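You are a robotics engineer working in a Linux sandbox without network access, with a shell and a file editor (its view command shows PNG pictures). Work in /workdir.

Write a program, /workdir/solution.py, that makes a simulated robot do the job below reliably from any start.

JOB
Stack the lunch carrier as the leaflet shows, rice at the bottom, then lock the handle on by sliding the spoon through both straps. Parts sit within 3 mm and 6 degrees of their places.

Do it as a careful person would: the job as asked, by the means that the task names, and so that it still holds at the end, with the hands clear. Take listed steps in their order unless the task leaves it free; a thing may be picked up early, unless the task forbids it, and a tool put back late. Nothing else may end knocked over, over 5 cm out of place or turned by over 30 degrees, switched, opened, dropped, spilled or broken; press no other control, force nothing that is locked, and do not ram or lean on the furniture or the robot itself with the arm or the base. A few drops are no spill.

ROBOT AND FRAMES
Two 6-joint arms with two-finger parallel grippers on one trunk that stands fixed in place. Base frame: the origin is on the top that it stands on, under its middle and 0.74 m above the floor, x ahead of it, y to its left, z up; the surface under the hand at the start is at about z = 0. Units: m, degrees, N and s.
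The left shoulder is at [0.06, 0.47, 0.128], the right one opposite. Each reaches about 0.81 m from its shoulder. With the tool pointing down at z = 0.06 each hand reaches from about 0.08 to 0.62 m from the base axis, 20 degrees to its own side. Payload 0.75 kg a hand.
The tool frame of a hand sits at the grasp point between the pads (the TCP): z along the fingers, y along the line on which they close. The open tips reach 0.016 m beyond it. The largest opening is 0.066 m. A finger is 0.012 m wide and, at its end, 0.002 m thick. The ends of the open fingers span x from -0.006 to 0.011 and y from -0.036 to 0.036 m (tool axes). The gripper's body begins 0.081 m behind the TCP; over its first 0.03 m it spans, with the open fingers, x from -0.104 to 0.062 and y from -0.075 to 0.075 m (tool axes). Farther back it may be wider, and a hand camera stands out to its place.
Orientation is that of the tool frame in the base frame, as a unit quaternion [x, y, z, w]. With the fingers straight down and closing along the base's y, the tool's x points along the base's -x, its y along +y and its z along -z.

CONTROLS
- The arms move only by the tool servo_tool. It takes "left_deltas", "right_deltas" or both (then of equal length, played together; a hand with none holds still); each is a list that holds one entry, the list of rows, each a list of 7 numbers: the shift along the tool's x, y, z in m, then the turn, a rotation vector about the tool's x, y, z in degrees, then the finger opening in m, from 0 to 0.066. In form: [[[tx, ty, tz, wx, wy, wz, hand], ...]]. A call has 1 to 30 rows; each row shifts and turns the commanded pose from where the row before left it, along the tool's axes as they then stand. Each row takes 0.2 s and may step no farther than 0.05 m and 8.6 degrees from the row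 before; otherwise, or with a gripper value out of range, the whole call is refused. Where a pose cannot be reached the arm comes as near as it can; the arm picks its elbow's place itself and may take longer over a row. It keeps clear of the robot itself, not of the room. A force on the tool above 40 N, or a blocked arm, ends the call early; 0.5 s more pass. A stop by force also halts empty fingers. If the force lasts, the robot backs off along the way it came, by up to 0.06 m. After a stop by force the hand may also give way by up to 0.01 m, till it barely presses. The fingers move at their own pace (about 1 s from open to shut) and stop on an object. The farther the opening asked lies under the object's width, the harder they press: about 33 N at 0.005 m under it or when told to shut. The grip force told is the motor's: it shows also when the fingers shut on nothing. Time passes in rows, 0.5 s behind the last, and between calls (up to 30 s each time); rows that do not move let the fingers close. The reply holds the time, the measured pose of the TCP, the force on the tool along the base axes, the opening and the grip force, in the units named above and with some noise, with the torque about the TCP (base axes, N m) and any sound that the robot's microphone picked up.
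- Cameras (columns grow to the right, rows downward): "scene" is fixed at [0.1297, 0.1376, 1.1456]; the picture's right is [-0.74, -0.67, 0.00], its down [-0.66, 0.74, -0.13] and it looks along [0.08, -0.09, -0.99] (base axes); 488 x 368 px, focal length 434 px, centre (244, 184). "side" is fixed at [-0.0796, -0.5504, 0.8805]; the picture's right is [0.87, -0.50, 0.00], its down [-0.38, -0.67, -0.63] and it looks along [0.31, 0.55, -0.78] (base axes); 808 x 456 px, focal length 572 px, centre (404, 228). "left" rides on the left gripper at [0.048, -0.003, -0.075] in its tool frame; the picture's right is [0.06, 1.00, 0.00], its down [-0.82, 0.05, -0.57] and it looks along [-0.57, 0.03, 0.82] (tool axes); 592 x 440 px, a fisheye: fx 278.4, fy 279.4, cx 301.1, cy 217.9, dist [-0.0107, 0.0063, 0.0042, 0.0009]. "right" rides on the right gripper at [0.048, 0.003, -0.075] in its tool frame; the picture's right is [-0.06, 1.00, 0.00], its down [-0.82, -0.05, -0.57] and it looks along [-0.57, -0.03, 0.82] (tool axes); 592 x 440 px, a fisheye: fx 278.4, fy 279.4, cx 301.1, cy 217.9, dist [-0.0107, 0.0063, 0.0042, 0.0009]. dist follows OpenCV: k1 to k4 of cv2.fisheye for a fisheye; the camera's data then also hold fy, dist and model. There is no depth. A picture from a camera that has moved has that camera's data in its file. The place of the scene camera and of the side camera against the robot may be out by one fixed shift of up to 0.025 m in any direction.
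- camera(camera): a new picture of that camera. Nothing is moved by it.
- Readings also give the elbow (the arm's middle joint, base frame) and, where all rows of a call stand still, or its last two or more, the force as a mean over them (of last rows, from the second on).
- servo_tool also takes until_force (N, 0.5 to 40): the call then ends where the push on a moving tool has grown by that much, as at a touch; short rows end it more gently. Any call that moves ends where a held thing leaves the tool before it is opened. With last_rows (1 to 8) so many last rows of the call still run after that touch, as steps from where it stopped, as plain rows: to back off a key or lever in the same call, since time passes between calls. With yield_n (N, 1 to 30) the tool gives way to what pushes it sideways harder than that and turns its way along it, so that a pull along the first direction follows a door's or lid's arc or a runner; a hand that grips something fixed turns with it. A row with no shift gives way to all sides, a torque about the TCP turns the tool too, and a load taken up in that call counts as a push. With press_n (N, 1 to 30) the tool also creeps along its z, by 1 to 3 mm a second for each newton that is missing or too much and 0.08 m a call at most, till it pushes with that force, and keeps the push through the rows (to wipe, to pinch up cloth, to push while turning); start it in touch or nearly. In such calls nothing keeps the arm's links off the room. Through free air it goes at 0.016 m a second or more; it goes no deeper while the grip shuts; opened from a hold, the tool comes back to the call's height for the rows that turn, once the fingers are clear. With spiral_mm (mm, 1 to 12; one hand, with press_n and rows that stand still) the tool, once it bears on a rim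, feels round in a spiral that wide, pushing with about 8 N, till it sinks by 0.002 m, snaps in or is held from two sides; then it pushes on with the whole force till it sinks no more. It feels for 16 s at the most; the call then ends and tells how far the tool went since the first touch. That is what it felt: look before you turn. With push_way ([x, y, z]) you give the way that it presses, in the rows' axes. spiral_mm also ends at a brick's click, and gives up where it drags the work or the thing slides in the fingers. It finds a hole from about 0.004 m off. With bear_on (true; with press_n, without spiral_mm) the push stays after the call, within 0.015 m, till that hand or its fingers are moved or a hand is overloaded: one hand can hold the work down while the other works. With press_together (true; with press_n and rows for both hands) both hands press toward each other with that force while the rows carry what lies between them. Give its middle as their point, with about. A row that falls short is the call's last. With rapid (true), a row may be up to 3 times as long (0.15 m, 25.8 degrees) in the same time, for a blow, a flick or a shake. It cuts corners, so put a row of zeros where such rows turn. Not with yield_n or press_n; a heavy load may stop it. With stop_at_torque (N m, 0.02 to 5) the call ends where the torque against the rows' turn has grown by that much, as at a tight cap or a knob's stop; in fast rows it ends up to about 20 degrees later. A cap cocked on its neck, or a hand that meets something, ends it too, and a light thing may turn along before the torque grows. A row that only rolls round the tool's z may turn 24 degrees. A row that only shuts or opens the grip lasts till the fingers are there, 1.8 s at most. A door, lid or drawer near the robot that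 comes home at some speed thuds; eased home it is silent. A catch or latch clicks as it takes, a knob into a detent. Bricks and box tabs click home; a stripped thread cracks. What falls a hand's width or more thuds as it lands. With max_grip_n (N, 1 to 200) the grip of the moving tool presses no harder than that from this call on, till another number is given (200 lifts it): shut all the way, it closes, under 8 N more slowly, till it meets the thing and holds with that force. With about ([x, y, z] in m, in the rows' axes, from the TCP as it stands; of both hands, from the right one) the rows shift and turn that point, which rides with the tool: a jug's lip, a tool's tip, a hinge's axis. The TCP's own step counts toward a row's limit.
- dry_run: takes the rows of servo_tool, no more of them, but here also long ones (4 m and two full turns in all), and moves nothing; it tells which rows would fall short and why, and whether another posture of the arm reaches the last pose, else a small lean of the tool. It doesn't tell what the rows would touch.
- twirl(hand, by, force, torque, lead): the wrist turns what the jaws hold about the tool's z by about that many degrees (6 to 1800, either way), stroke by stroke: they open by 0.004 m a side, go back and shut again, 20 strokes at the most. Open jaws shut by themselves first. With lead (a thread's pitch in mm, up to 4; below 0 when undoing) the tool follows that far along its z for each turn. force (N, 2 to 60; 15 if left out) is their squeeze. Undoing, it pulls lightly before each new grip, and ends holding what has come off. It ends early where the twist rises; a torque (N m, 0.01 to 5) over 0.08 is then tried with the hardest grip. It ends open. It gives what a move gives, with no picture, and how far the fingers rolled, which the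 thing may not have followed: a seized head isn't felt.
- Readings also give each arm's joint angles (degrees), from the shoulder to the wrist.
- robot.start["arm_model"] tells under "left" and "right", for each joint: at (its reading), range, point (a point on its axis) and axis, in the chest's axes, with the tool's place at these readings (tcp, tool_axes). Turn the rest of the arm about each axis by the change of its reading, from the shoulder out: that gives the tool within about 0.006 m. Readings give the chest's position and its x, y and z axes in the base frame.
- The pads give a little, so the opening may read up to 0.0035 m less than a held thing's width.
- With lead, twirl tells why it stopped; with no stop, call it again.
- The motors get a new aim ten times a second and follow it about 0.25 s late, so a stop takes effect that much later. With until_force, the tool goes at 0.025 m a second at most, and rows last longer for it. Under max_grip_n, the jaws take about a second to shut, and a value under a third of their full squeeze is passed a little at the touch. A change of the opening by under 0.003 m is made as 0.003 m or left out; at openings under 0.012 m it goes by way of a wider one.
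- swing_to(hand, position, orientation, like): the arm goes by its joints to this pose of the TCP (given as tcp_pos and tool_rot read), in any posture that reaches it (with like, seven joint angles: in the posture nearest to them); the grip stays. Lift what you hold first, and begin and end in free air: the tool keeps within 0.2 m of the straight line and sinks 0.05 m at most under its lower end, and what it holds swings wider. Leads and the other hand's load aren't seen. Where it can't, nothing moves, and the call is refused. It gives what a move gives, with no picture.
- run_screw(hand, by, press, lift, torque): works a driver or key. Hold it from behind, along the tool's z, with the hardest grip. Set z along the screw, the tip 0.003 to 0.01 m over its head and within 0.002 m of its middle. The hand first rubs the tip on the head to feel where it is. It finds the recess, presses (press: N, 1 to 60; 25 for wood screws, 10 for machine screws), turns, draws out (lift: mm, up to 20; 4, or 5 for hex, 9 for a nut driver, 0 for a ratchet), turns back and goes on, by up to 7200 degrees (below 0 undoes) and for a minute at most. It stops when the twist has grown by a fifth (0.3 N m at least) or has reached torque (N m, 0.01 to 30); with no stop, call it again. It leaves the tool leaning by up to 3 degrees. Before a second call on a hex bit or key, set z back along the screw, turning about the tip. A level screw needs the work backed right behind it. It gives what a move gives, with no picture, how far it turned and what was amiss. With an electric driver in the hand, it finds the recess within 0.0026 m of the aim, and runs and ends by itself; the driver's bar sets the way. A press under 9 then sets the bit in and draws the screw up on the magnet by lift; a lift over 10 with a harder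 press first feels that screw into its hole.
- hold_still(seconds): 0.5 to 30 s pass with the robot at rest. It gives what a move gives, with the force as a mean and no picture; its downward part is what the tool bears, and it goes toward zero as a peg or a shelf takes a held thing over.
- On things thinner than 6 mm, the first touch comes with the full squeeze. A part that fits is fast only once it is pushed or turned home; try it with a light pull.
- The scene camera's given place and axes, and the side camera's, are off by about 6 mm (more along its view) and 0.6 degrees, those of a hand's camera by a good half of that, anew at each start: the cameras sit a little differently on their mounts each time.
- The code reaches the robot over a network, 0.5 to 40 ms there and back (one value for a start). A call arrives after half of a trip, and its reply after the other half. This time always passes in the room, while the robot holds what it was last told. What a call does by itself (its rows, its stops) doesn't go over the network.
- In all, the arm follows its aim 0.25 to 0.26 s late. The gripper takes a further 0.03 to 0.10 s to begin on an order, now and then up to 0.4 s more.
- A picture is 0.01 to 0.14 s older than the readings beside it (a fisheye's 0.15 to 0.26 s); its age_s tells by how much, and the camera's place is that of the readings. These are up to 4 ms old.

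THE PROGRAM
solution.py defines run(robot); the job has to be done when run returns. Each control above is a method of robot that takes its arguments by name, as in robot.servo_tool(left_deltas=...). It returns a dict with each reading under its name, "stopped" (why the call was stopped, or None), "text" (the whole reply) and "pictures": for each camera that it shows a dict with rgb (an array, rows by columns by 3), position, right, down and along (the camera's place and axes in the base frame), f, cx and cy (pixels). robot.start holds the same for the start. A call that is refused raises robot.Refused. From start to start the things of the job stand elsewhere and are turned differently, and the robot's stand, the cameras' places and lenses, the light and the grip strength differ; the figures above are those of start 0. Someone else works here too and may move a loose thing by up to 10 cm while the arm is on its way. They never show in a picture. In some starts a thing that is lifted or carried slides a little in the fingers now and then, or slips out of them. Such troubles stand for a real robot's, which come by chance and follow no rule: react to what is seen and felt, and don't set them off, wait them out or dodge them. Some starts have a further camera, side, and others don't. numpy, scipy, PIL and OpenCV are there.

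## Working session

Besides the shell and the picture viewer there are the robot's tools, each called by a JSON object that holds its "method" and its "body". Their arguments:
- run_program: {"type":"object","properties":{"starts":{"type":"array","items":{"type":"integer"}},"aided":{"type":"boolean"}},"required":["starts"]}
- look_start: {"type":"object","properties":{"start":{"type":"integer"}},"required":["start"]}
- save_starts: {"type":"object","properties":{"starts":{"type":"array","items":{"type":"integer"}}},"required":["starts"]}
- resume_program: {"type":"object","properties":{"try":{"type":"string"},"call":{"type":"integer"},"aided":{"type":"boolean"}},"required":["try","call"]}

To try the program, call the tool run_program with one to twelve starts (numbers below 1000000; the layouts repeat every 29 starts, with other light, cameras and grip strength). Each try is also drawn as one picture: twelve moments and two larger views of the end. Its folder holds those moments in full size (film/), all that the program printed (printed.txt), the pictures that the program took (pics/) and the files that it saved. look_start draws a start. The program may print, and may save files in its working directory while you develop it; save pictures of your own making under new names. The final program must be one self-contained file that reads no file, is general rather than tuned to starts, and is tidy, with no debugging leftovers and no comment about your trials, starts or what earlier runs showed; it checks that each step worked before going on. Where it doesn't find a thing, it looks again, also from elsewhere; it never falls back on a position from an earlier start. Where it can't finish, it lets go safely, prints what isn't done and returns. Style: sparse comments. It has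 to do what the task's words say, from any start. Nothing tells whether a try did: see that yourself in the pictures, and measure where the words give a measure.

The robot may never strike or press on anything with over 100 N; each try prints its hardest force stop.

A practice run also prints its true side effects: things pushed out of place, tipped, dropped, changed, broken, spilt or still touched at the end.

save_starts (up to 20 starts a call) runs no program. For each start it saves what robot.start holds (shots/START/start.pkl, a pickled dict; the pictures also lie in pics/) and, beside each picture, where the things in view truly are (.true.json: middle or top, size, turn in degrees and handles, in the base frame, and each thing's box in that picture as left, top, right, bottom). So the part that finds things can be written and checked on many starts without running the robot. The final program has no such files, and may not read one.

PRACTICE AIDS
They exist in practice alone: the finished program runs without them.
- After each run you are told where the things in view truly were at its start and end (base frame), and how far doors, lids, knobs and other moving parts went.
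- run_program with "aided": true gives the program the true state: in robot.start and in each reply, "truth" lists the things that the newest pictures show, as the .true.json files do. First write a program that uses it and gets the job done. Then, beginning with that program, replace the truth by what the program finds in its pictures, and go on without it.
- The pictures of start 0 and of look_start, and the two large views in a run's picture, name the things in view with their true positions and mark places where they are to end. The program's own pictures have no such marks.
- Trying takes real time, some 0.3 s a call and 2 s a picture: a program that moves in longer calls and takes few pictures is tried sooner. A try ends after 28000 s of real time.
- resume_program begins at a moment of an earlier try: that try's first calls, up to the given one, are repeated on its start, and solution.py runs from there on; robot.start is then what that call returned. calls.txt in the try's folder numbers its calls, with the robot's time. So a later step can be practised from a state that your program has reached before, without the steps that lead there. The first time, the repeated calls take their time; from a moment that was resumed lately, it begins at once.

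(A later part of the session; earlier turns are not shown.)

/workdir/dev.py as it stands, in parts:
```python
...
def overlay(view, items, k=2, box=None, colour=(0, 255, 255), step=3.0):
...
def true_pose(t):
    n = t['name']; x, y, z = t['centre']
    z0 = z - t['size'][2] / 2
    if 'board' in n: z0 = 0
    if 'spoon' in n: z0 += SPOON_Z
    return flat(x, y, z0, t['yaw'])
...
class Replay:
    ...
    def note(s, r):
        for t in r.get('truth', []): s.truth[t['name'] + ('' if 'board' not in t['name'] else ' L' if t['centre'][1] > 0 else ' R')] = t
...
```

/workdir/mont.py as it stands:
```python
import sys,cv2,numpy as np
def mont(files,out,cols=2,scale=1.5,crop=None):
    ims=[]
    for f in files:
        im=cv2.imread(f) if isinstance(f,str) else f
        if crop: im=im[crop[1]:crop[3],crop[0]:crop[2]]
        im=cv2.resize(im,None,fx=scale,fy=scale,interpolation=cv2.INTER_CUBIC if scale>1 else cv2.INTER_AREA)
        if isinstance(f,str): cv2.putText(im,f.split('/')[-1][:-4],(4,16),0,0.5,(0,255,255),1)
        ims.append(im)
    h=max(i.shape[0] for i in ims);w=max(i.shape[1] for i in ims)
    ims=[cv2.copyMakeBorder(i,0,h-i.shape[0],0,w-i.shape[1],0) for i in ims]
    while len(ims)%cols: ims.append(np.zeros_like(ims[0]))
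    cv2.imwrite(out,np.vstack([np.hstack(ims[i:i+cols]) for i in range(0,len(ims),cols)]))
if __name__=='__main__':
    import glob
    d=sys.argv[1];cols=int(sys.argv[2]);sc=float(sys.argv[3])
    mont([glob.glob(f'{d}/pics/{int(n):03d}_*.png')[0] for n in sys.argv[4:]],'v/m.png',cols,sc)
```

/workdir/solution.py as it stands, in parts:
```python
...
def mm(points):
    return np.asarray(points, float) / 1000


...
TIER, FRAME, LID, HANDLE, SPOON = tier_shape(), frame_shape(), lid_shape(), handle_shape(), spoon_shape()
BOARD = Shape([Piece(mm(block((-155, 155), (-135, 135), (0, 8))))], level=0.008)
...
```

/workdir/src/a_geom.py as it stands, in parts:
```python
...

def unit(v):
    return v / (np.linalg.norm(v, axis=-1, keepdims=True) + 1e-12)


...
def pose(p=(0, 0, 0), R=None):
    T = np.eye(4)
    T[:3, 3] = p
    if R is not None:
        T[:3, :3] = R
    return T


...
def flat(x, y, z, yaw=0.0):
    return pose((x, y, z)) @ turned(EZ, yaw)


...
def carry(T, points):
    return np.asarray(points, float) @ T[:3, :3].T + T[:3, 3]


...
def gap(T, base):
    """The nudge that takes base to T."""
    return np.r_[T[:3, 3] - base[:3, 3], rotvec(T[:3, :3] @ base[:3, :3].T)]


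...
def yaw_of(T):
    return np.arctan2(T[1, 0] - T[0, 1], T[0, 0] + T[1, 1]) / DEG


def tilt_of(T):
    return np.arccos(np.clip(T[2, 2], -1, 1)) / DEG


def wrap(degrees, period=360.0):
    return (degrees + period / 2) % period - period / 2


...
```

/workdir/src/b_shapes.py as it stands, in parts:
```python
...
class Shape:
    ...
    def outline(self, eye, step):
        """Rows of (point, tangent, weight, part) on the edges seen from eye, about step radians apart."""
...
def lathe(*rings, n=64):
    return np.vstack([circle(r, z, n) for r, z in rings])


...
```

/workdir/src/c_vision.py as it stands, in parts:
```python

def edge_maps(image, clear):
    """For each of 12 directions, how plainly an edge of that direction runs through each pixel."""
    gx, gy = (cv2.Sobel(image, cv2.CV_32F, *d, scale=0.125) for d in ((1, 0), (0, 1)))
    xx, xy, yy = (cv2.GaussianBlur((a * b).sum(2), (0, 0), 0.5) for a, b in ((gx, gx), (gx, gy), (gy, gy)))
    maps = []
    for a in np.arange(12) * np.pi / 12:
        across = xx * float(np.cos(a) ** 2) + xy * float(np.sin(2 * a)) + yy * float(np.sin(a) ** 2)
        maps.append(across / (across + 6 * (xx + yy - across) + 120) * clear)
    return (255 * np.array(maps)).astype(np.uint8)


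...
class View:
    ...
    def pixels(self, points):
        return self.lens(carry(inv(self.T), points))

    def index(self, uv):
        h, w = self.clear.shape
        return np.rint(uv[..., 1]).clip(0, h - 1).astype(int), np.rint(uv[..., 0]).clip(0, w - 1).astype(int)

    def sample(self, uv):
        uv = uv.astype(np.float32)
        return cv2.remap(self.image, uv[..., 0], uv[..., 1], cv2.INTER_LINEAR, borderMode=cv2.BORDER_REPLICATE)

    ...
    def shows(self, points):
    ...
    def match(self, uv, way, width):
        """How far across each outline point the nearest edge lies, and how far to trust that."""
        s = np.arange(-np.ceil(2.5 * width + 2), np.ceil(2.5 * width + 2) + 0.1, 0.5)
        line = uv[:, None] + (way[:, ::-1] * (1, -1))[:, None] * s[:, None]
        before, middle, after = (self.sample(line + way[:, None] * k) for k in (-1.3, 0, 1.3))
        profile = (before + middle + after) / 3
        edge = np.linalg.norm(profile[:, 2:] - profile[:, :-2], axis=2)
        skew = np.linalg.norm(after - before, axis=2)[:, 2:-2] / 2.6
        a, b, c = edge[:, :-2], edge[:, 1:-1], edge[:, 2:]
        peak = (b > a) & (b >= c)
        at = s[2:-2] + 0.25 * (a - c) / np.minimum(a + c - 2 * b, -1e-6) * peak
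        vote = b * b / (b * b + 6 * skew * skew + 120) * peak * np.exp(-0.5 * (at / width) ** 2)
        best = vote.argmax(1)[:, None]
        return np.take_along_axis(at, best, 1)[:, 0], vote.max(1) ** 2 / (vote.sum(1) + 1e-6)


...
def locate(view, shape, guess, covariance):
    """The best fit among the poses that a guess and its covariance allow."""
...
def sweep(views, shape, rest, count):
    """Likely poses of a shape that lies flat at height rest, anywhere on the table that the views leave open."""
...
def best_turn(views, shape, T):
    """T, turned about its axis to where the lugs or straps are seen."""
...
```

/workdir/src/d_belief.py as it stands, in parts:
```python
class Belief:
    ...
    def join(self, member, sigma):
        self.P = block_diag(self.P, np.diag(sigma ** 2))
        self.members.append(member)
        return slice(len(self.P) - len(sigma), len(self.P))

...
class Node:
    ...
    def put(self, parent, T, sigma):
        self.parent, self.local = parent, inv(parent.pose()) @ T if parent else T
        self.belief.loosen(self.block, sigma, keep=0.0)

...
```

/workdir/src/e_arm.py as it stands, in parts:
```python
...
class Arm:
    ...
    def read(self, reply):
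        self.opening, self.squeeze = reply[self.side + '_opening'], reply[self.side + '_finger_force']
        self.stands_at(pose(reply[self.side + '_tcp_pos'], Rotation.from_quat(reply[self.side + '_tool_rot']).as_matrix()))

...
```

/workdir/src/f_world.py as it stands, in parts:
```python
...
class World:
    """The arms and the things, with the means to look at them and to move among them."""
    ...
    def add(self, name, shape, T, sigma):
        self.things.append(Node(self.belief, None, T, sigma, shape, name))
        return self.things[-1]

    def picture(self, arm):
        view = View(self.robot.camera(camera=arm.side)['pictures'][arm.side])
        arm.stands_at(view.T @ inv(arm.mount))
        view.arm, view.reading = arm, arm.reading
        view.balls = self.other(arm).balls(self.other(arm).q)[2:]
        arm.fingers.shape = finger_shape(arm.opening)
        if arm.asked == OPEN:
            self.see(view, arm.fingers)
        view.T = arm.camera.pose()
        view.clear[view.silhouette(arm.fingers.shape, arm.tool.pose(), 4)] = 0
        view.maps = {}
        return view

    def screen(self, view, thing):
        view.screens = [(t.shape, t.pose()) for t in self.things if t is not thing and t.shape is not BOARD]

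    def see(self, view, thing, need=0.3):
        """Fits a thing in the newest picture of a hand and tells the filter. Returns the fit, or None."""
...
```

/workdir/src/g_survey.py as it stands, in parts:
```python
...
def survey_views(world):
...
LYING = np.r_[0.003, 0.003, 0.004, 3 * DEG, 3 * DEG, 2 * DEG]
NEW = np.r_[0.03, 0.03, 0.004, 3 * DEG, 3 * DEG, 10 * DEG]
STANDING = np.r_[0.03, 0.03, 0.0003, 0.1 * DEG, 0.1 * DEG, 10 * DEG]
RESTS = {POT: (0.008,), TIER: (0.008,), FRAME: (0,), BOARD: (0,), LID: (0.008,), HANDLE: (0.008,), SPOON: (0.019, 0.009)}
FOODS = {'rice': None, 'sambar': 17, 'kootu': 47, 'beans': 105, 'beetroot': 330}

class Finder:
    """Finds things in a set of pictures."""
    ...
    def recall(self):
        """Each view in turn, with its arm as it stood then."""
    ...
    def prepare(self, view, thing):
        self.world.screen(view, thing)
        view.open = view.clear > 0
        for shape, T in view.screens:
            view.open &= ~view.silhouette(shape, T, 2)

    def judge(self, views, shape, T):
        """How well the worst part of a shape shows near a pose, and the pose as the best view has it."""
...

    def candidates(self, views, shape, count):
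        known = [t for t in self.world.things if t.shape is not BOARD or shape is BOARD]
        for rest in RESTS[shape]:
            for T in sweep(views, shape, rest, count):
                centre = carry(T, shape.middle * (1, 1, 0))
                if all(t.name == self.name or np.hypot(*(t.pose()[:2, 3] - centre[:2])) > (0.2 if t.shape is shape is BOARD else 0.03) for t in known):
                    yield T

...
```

View /workdir/v/m.png

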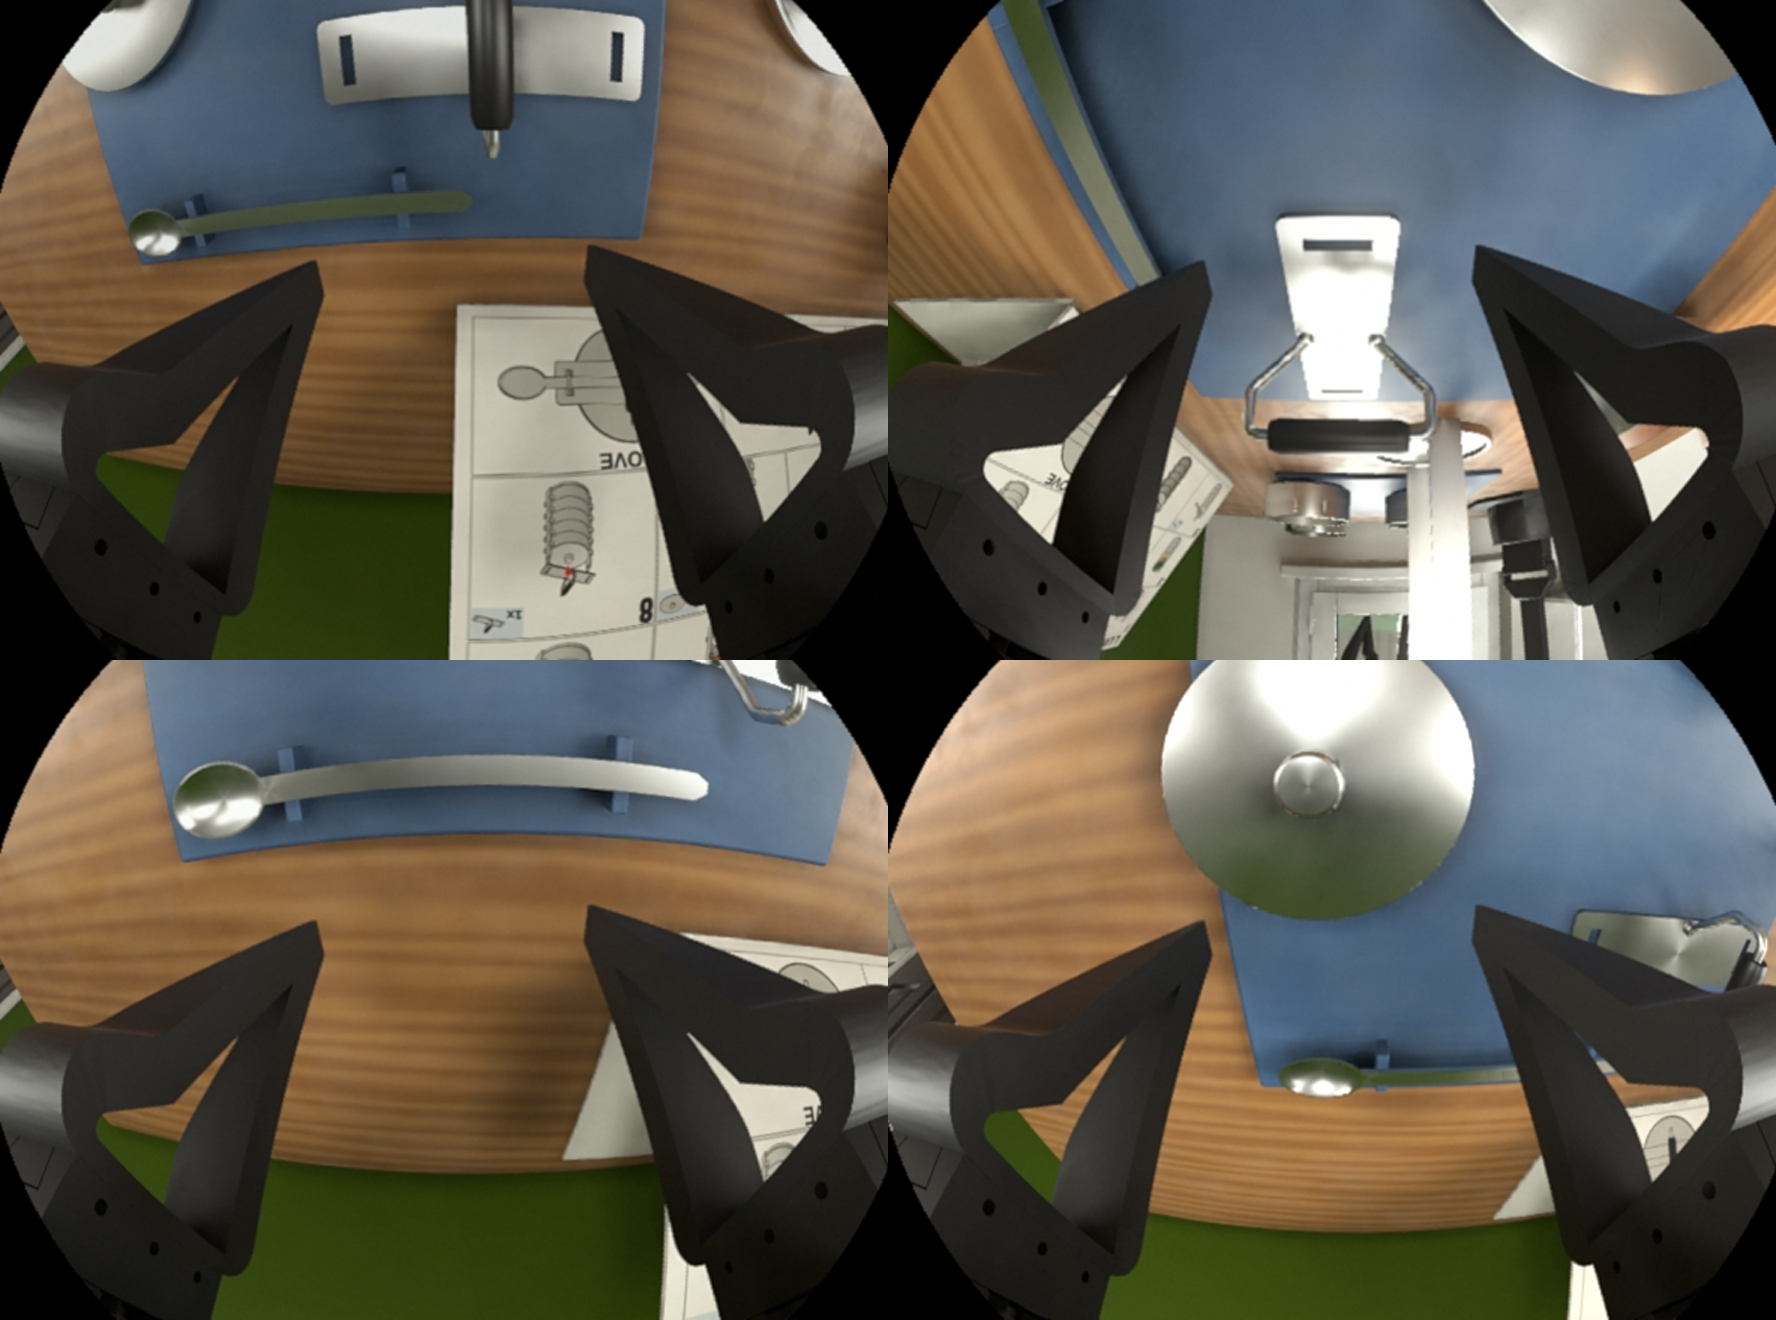

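```bash
cd /workdir && export OMP_NUM_THREADS=1 OPENBLAS_NUM_THREADS=1 && python - <<'E'
s=open('src/g_survey.py').read()
i=s.index("    def candidates(")
s=s[:i]+'''    def candidates(self, views, shape, name):
        known = [t for t in self.world.things if t.name != name and (t.shape is BOARD) == (shape is BOARD)]
        for rest in RESTS[shape]:
            for T in sweep(views, shape, rest, 6):
                if all(np.hypot(*gap(t.pose(), T)[:2]) > (0.2 if shape is BOARD else 0.03) for t in known):
                    yield T

    def search(self, name):
        """Looks for a thing all over the table and, if it is there, tells the filter."""
        shape, thing = SHAPES[name], self.world.named(name)
        for view in self.recall():
            self.prepare(view, thing)
        poses = [T for T in self.candidates(self.views, shape, name) if shape is not TIER or food_in(self.views, T) == name]
        judged = [self.judge(self.views, shape, T) for T in poses]
        proof, T = max(judged, key=lambda pair: pair[0], default=(0, None))
        note('search', name, sorted(round(float(j[0]), 2) for j in judged)[::-1][:3])
        if proof < 0.3:
            return None
        T, sigma = (flat(*T[:2, 3], 0, yaw_of(T)), STANDING) if shape in (FRAME, BOARD) else (T, NEW)
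        thing = thing or self.world.add(name, shape, T, sigma)
        thing.put(None, T, np.minimum(sigma, 1.5 * LYING))
        for view in self.recall():
            self.world.see(view, thing)
        return thing

    def find_pots(self):
        """Finds the pots with coloured food, which set the arms right, and then their lugs."""
        world = self.world
        for view in self.recall():
            for pot in sorted(world.things, key=lambda pot: -len(view.outline(POT, pot.pose(), 12.0))):
                world.see(view, pot, 0.4)
            self.prepare(view, None)
            fits = [locate(view, POT, T, np.diag(LYING ** 2)) for T in self.candidates([view], POT, None)]
            for fit in sorted(fits, key=lambda fit: -fit.value):
                food = food_in([view], fit.T)
                if fit.value > 0.5 and fit.extent > 90 and food not in (None, 'rice') and not world.named(food):
                    world.see(view, world.add(food, POT, flat(*fit.T[:2, 3], 0.008), NEW))
                    view.T = view.arm.camera.pose()
        for tier in world.things:
            for view in self.recall():
                world.screen(view, tier)
            tier.shape, tier.local = TIER, best_turn(self.views, TIER, tier.pose())
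            for view in self.recall():
                world.see(view, tier)


def food_in(views, T):
    """The name of the food in a tier at this pose, or None."""
    points = carry(T, mm(lathe((8, 30), (16, 30), (24, 30), (30, 30), n=16)))
    samples = np.vstack([view.sample(view.pixels(points)[None])[0][view.shows(points) & (unit(view.T[:3, 3] - points)[:, 2] > 0.62)]
                         for view in views])
    if len(samples) < 20:
        return None
    hue, saturation, _ = cv2.cvtColor(np.median(samples, 0)[None, None], cv2.COLOR_RGB2HSV)[0, 0]
    if saturation < 0.2:
        return 'rice'
    name = min(HUES, key=lambda name: abs(wrap(hue - HUES[name])))
    return name if abs(wrap(hue - HUES[name])) < 30 else None
'''
s=s.replace("FOODS = {'rice': None, 'sambar': 17, 'kootu': 47, 'beans': 105, 'beetroot': 330}",
"""HUES = {'sambar': 17, 'kootu': 49, 'beans': 103, 'beetroot': 332}
FOODS = ('rice', *HUES)
SHAPES = {**dict.fromkeys(FOODS, TIER), 'frame': FRAME, 'handle': HANDLE, 'lid': LID, 'spoon': SPOON, 'board': BOARD, 'other board': BOARD}""")
open('src/g_survey.py','w').write(s)
s=open('src/f_world.py').read()
s=s.replace("    def picture(self, arm):","""    def named(self, name):
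        return next((t for t in self.things if t.name == name), None)

    def picture(self, arm):""")
open('src/f_world.py','w').write(s)
s=open('src/a_geom.py').read()
s=s.replace("def unit(v):","def note(*a):\n    pass\n\n\ndef unit(v):",1)
open('src/a_geom.py','w').write(s)
E
cat > t13.py <<'E'
from dev import *
import dev
for d in sys.argv[1:]:
    log=[]; dev.note=lambda *a: log.append(' '.join(map(str,a[1:])))
    r=Replay(d); w=World(r); t0=time.time()
    views=list(survey_views(w)); F=Finder(w,views); t1=time.time()
    F.find_pots(); t2=time.time(); print(d,[t.name for t in w.things])
    for n in ('frame',*SHAPES):
        if not w.named(n): F.search(n)
    print('  ',' '.join(log).replace(', ',','),'time',round(t1-t0),round(t2-t1),round(time.time()-t2)); s=''
    for t in w.things:
        T=t.pose(); c=[u for k,u in r.truth.items() if t.name[-5:] in k]; u=min(c,key=lambda u:np.hypot(*(T[:2,3]-u['centre'][:2])))
        e=carry(T,(0,0,u['size'][2]/2 if t.shape not in (SPOON,BOARD) else 0))-u['centre']
        if t.shape is BOARD: e[2]=0
        s+=f" {t.name}{(e*1000).round().astype(int).tolist()}y{wrap(yaw_of(T)-u['yaw'],180) if t.shape is not LID else 0:.0f}t{tilt_of(T)-u['tilt']:.0f}"
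    print('  ',s.replace(', ',','))
    mont([overlay(v,[(t.shape,t.pose()) for t in w.things if not setattr(v,'screens',[])],1,step=5) for v in F.recall()],f'v/{d}.png',4,0.8)
E
(python t13.py 007_start0 007_start6 007_start16 > v/a.txt 2>&1 &  python t13.py 007_start3 007_start13 007_start18 > v/b.txt 2>&1; wait); cat v/a.txt v/b.txt
```

```text
007_start0 ['beans', 'beetroot', 'kootu', 'sambar']
   frame [0.47,0.14] rice [0.45,0.15] handle [0.65,0.24,0.1] lid [0.42] spoon [0.24,0.21,0.18] board [0.75,0.63,0.43] other board [0.64,0.43,0.29] time 1 7 19
    beans[-2,2,-1]y1t1 beetroot[-4,6,1]y0t-1 kootu[-5,3,-1]y1t0 sambar[3,2,-1]y1t0 frame[0,4,0]y1t0 rice[-1,5,0]y1t1 handle[2,3,2]y1t0 lid[5,2,2]y0t1 board[4,3,0]y1t0 other board[-3,5,0]y1t0
007_start6 ['beans', 'kootu', 'beetroot', 'sambar']
   frame [0.52,0.15,0.14] rice [0.5,0.15,0.11] handle [0.63,0.21,0.17] lid [0.48] spoon [0.55,0.28,0.19] board [0.62,0.6,0.42] other board [0.57,0.42,0.42] time 1 7 21
    beans[0,0,-1]y0t1 kootu[0,1,0]y-0t0 beetroot[1,2,0]y0t1 sambar[3,1,-1]y-0t2 frame[1,0,0]y0t0 rice[1,1,0]y0t1 handle[2,1,1]y0t0 lid[2,0,1]y0t1 spoon[2,0,2]y1t1 board[0,0,0]y0t0 other board[2,0,0]y1t0
007_start16 ['beans', 'kootu', 'beetroot', 'sambar']
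   frame [0.4,0.23,0.14] rice [0.43,0.16] handle [0.68,0.59,0.22] lid [0.51] spoon [0.67,0.24,0.21] board [0.58,0.56,0.44] other board [0.58,0.2,0.17] time 1 6 20
    beans[5,0,2]y-0t1 kootu[7,1,2]y-1t0 beetroot[7,0,1]y0t-0 sambar[1,-8,-4]y0t-1 frame[5,-2,0]y-1t0 rice[3,-3,-1]y-1t0 handle[2,-5,-1]y-0t1 lid[-1,-4,2]y0t1 spoon[1,-6,0]y-0t0 board[1,-4,0]y-0t0 other board[4,-2,0]y-1t0
007_start3 ['beans', 'kootu', 'beetroot', 'sambar']
   frame [0.43,0.16,0.14] rice [0.43,0.13,0.13] handle [0.6,0.46,0.22] lid [0.33,0.08,0.06] spoon [0.24,0.2,0.2] board [0.66,0.64,0.38] other board [0.64] time 1 6 21
    beans[3,-1,-2]y-0t1 kootu[3,-1,-1]y-1t1 beetroot[4,-1,-2]y-0t1 sambar[-1,0,-1]y-0t0 frame[1,-1,0]y-0t0 rice[2,-2,0]y-0t0 handle[0,-2,3]y-0t0 lid[-1,-2,1]y0t-2 board[-1,-2,0]y-0t0 other board[2,-1,0]y0t0
007_start13 ['beans', 'kootu']
   frame [0.51,0.16,0.15] rice [0.46,0.1] sambar [0.47] beetroot [0.28] handle [0.64,0.61,0.18] lid [0.56,0.21,0.05] spoon [0.17,0.16,0.16] board [0.67,0.55,0.37] other board [0.52,0.36,0.33] time 1 5 26
    beans[2,-5,-2]y-1t1 kootu[5,-4,-1]y-1t0 frame[0,-5,0]y-1t0 rice[2,-6,0]y-1t0 sambar[-2,-4,0]y-1t1 handle[-3,-6,2]y-1t0 lid[-5,-5,1]y0t2 board[-4,-6,0]y-1t0 other board[3,-5,0]y-1t0
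007_start18 ['beans', 'kootu', 'sambar']
   frame [0.51,0.15,0.11] rice [0.38,0.13,0.13] beetroot [0.3] handle [0.6,0.12,0.11] lid [0.52] spoon [0.58,0.18,0.18] board [0.66,0.59,0.5] other board [0.6] time 1 6 23
    beans[-1,0,-1]y0t1 kootu[-2,1,1]y0t1 sambar[-2,1,0]y0t0 frame[-2,1,0]y0t0 rice[-1,2,1]y0t1 beetroot[-1,1,1]y-0t-1 handle[-2,0,1]y-0t0 lid[-2,0,1]y0t0 spoon[-2,-1,1]y0t1 board[-2,0,0]y0t0 other board[-2,2,0]y0t0
```

View /workdir/v/007_start13.png

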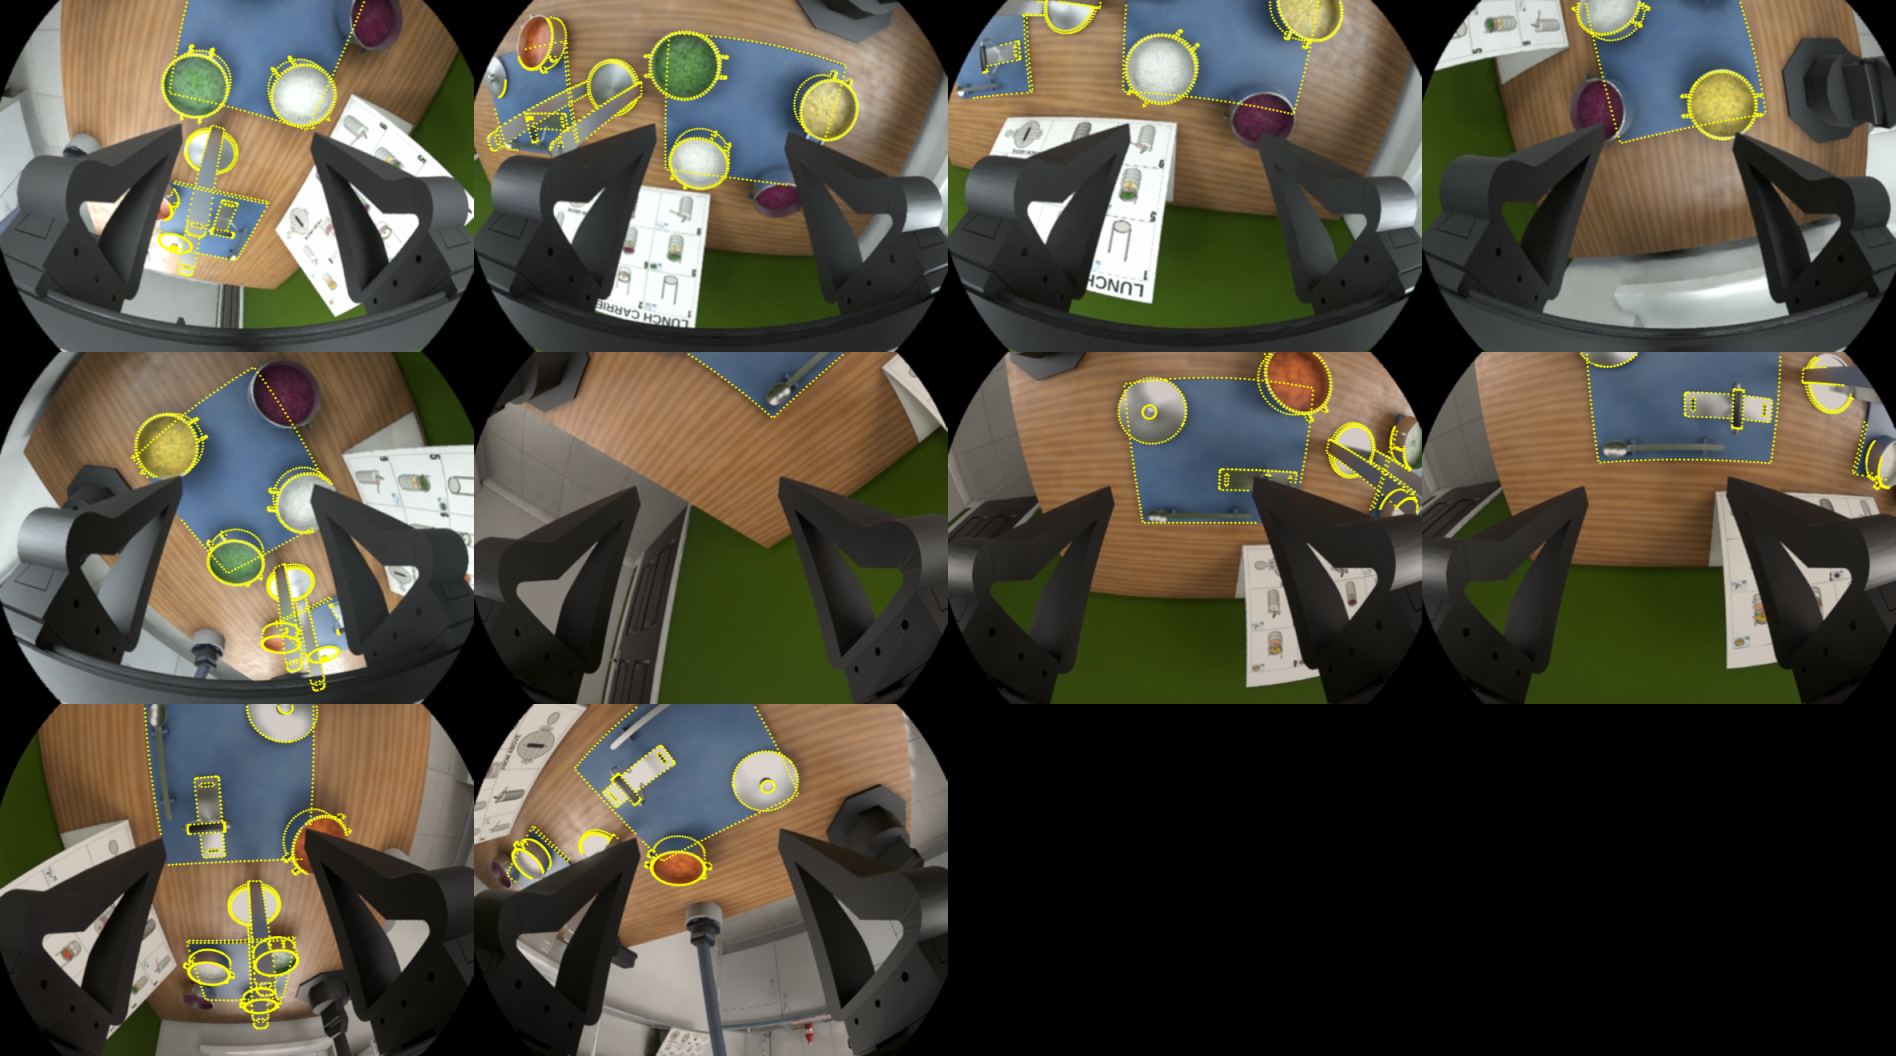

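```bash
cd /workdir && export OMP_NUM_THREADS=1 OPENBLAS_NUM_THREADS=1 && python - <<'E'
s=open('src/c_vision.py').read()
s=s.replace('''def edge_maps(image, clear):''','''def faint(colours):
    """The squared contrast of an edge that is only half believed; less in the shade."""
    return 120 * np.minimum(1, (colours.mean(-1) + 20) / 140) ** 2


def edge_maps(image, clear):''')
s=s.replace("    maps = []\n    for a in np.arange(12)","    maps, floor = [], faint(cv2.blur(image, (5, 5)))\n    for a in np.arange(12)")
s=s.replace("(xx + yy - across) + 120) * clear)","(xx + yy - across) + floor) * clear)")
s=s.replace("6 * skew * skew + 120) * peak","6 * skew * skew + faint(profile[:, 2:-2])) * peak")
open('src/c_vision.py','w').write(s)
E
cat > t16.py <<'E'
from dev import *
for d in sys.argv[1:]:
    r=Replay(d); w=World(r)
    views=list(survey_views(w)); F=Finder(w,views); F.find_pots()
    for n in ('frame','handle','lid'): F.search(n)
    for v in F.recall(): F.prepare(v,None)
    G=true_pose(r.truth['locking spoon']); print(d,[t.name for t in w.things],'true',G[:3,3],round(yaw_of(G)),r.truth['locking spoon']['tilt'],'judge',round(F.judge(views,SPOON,G)[0],2))
    for T in F.candidates(views,SPOON,'spoon'):
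        if np.hypot(*gap(T,G)[:2])<.06: print('   ',(gap(T,G)[:3]*1000).round(),round(wrap(yaw_of(T)-yaw_of(G))),round(F.judge(views,SPOON,T)[0],2))
E
(python t16.py 007_start0 007_start3 > v/a.txt 2>&1 &  python t16.py 007_start13 007_start18 > v/b.txt 2>&1; wait); cat v/a.txt v/b.txt
```

```text
007_start0 ['beans', 'beetroot', 'kootu', 'sambar', 'frame', 'handle', 'lid'] true [ 0.444  -0.214   0.0193] -88 0 judge 0.6
    [ 4.  4. -0.] 1 0.6
    [ 12.  34. -10.] 85 0.13
007_start3 ['beans', 'kootu', 'beetroot', 'sambar', 'frame', 'handle', 'lid'] true [ 0.453  -0.223   0.0193] -90 0 judge 0.52
007_start13 ['beans', 'kootu', 'beetroot', 'sambar', 'frame', 'handle', 'lid'] true [ 0.453  -0.222   0.0193] -90 0 judge 0.33
007_start18 ['beans', 'kootu', 'beetroot', 'sambar', 'frame', 'handle', 'lid'] true [ 0.449  -0.228   0.0193] -88 0 judge 0.61
    [-1.  0. -0.] 1 0.61
```

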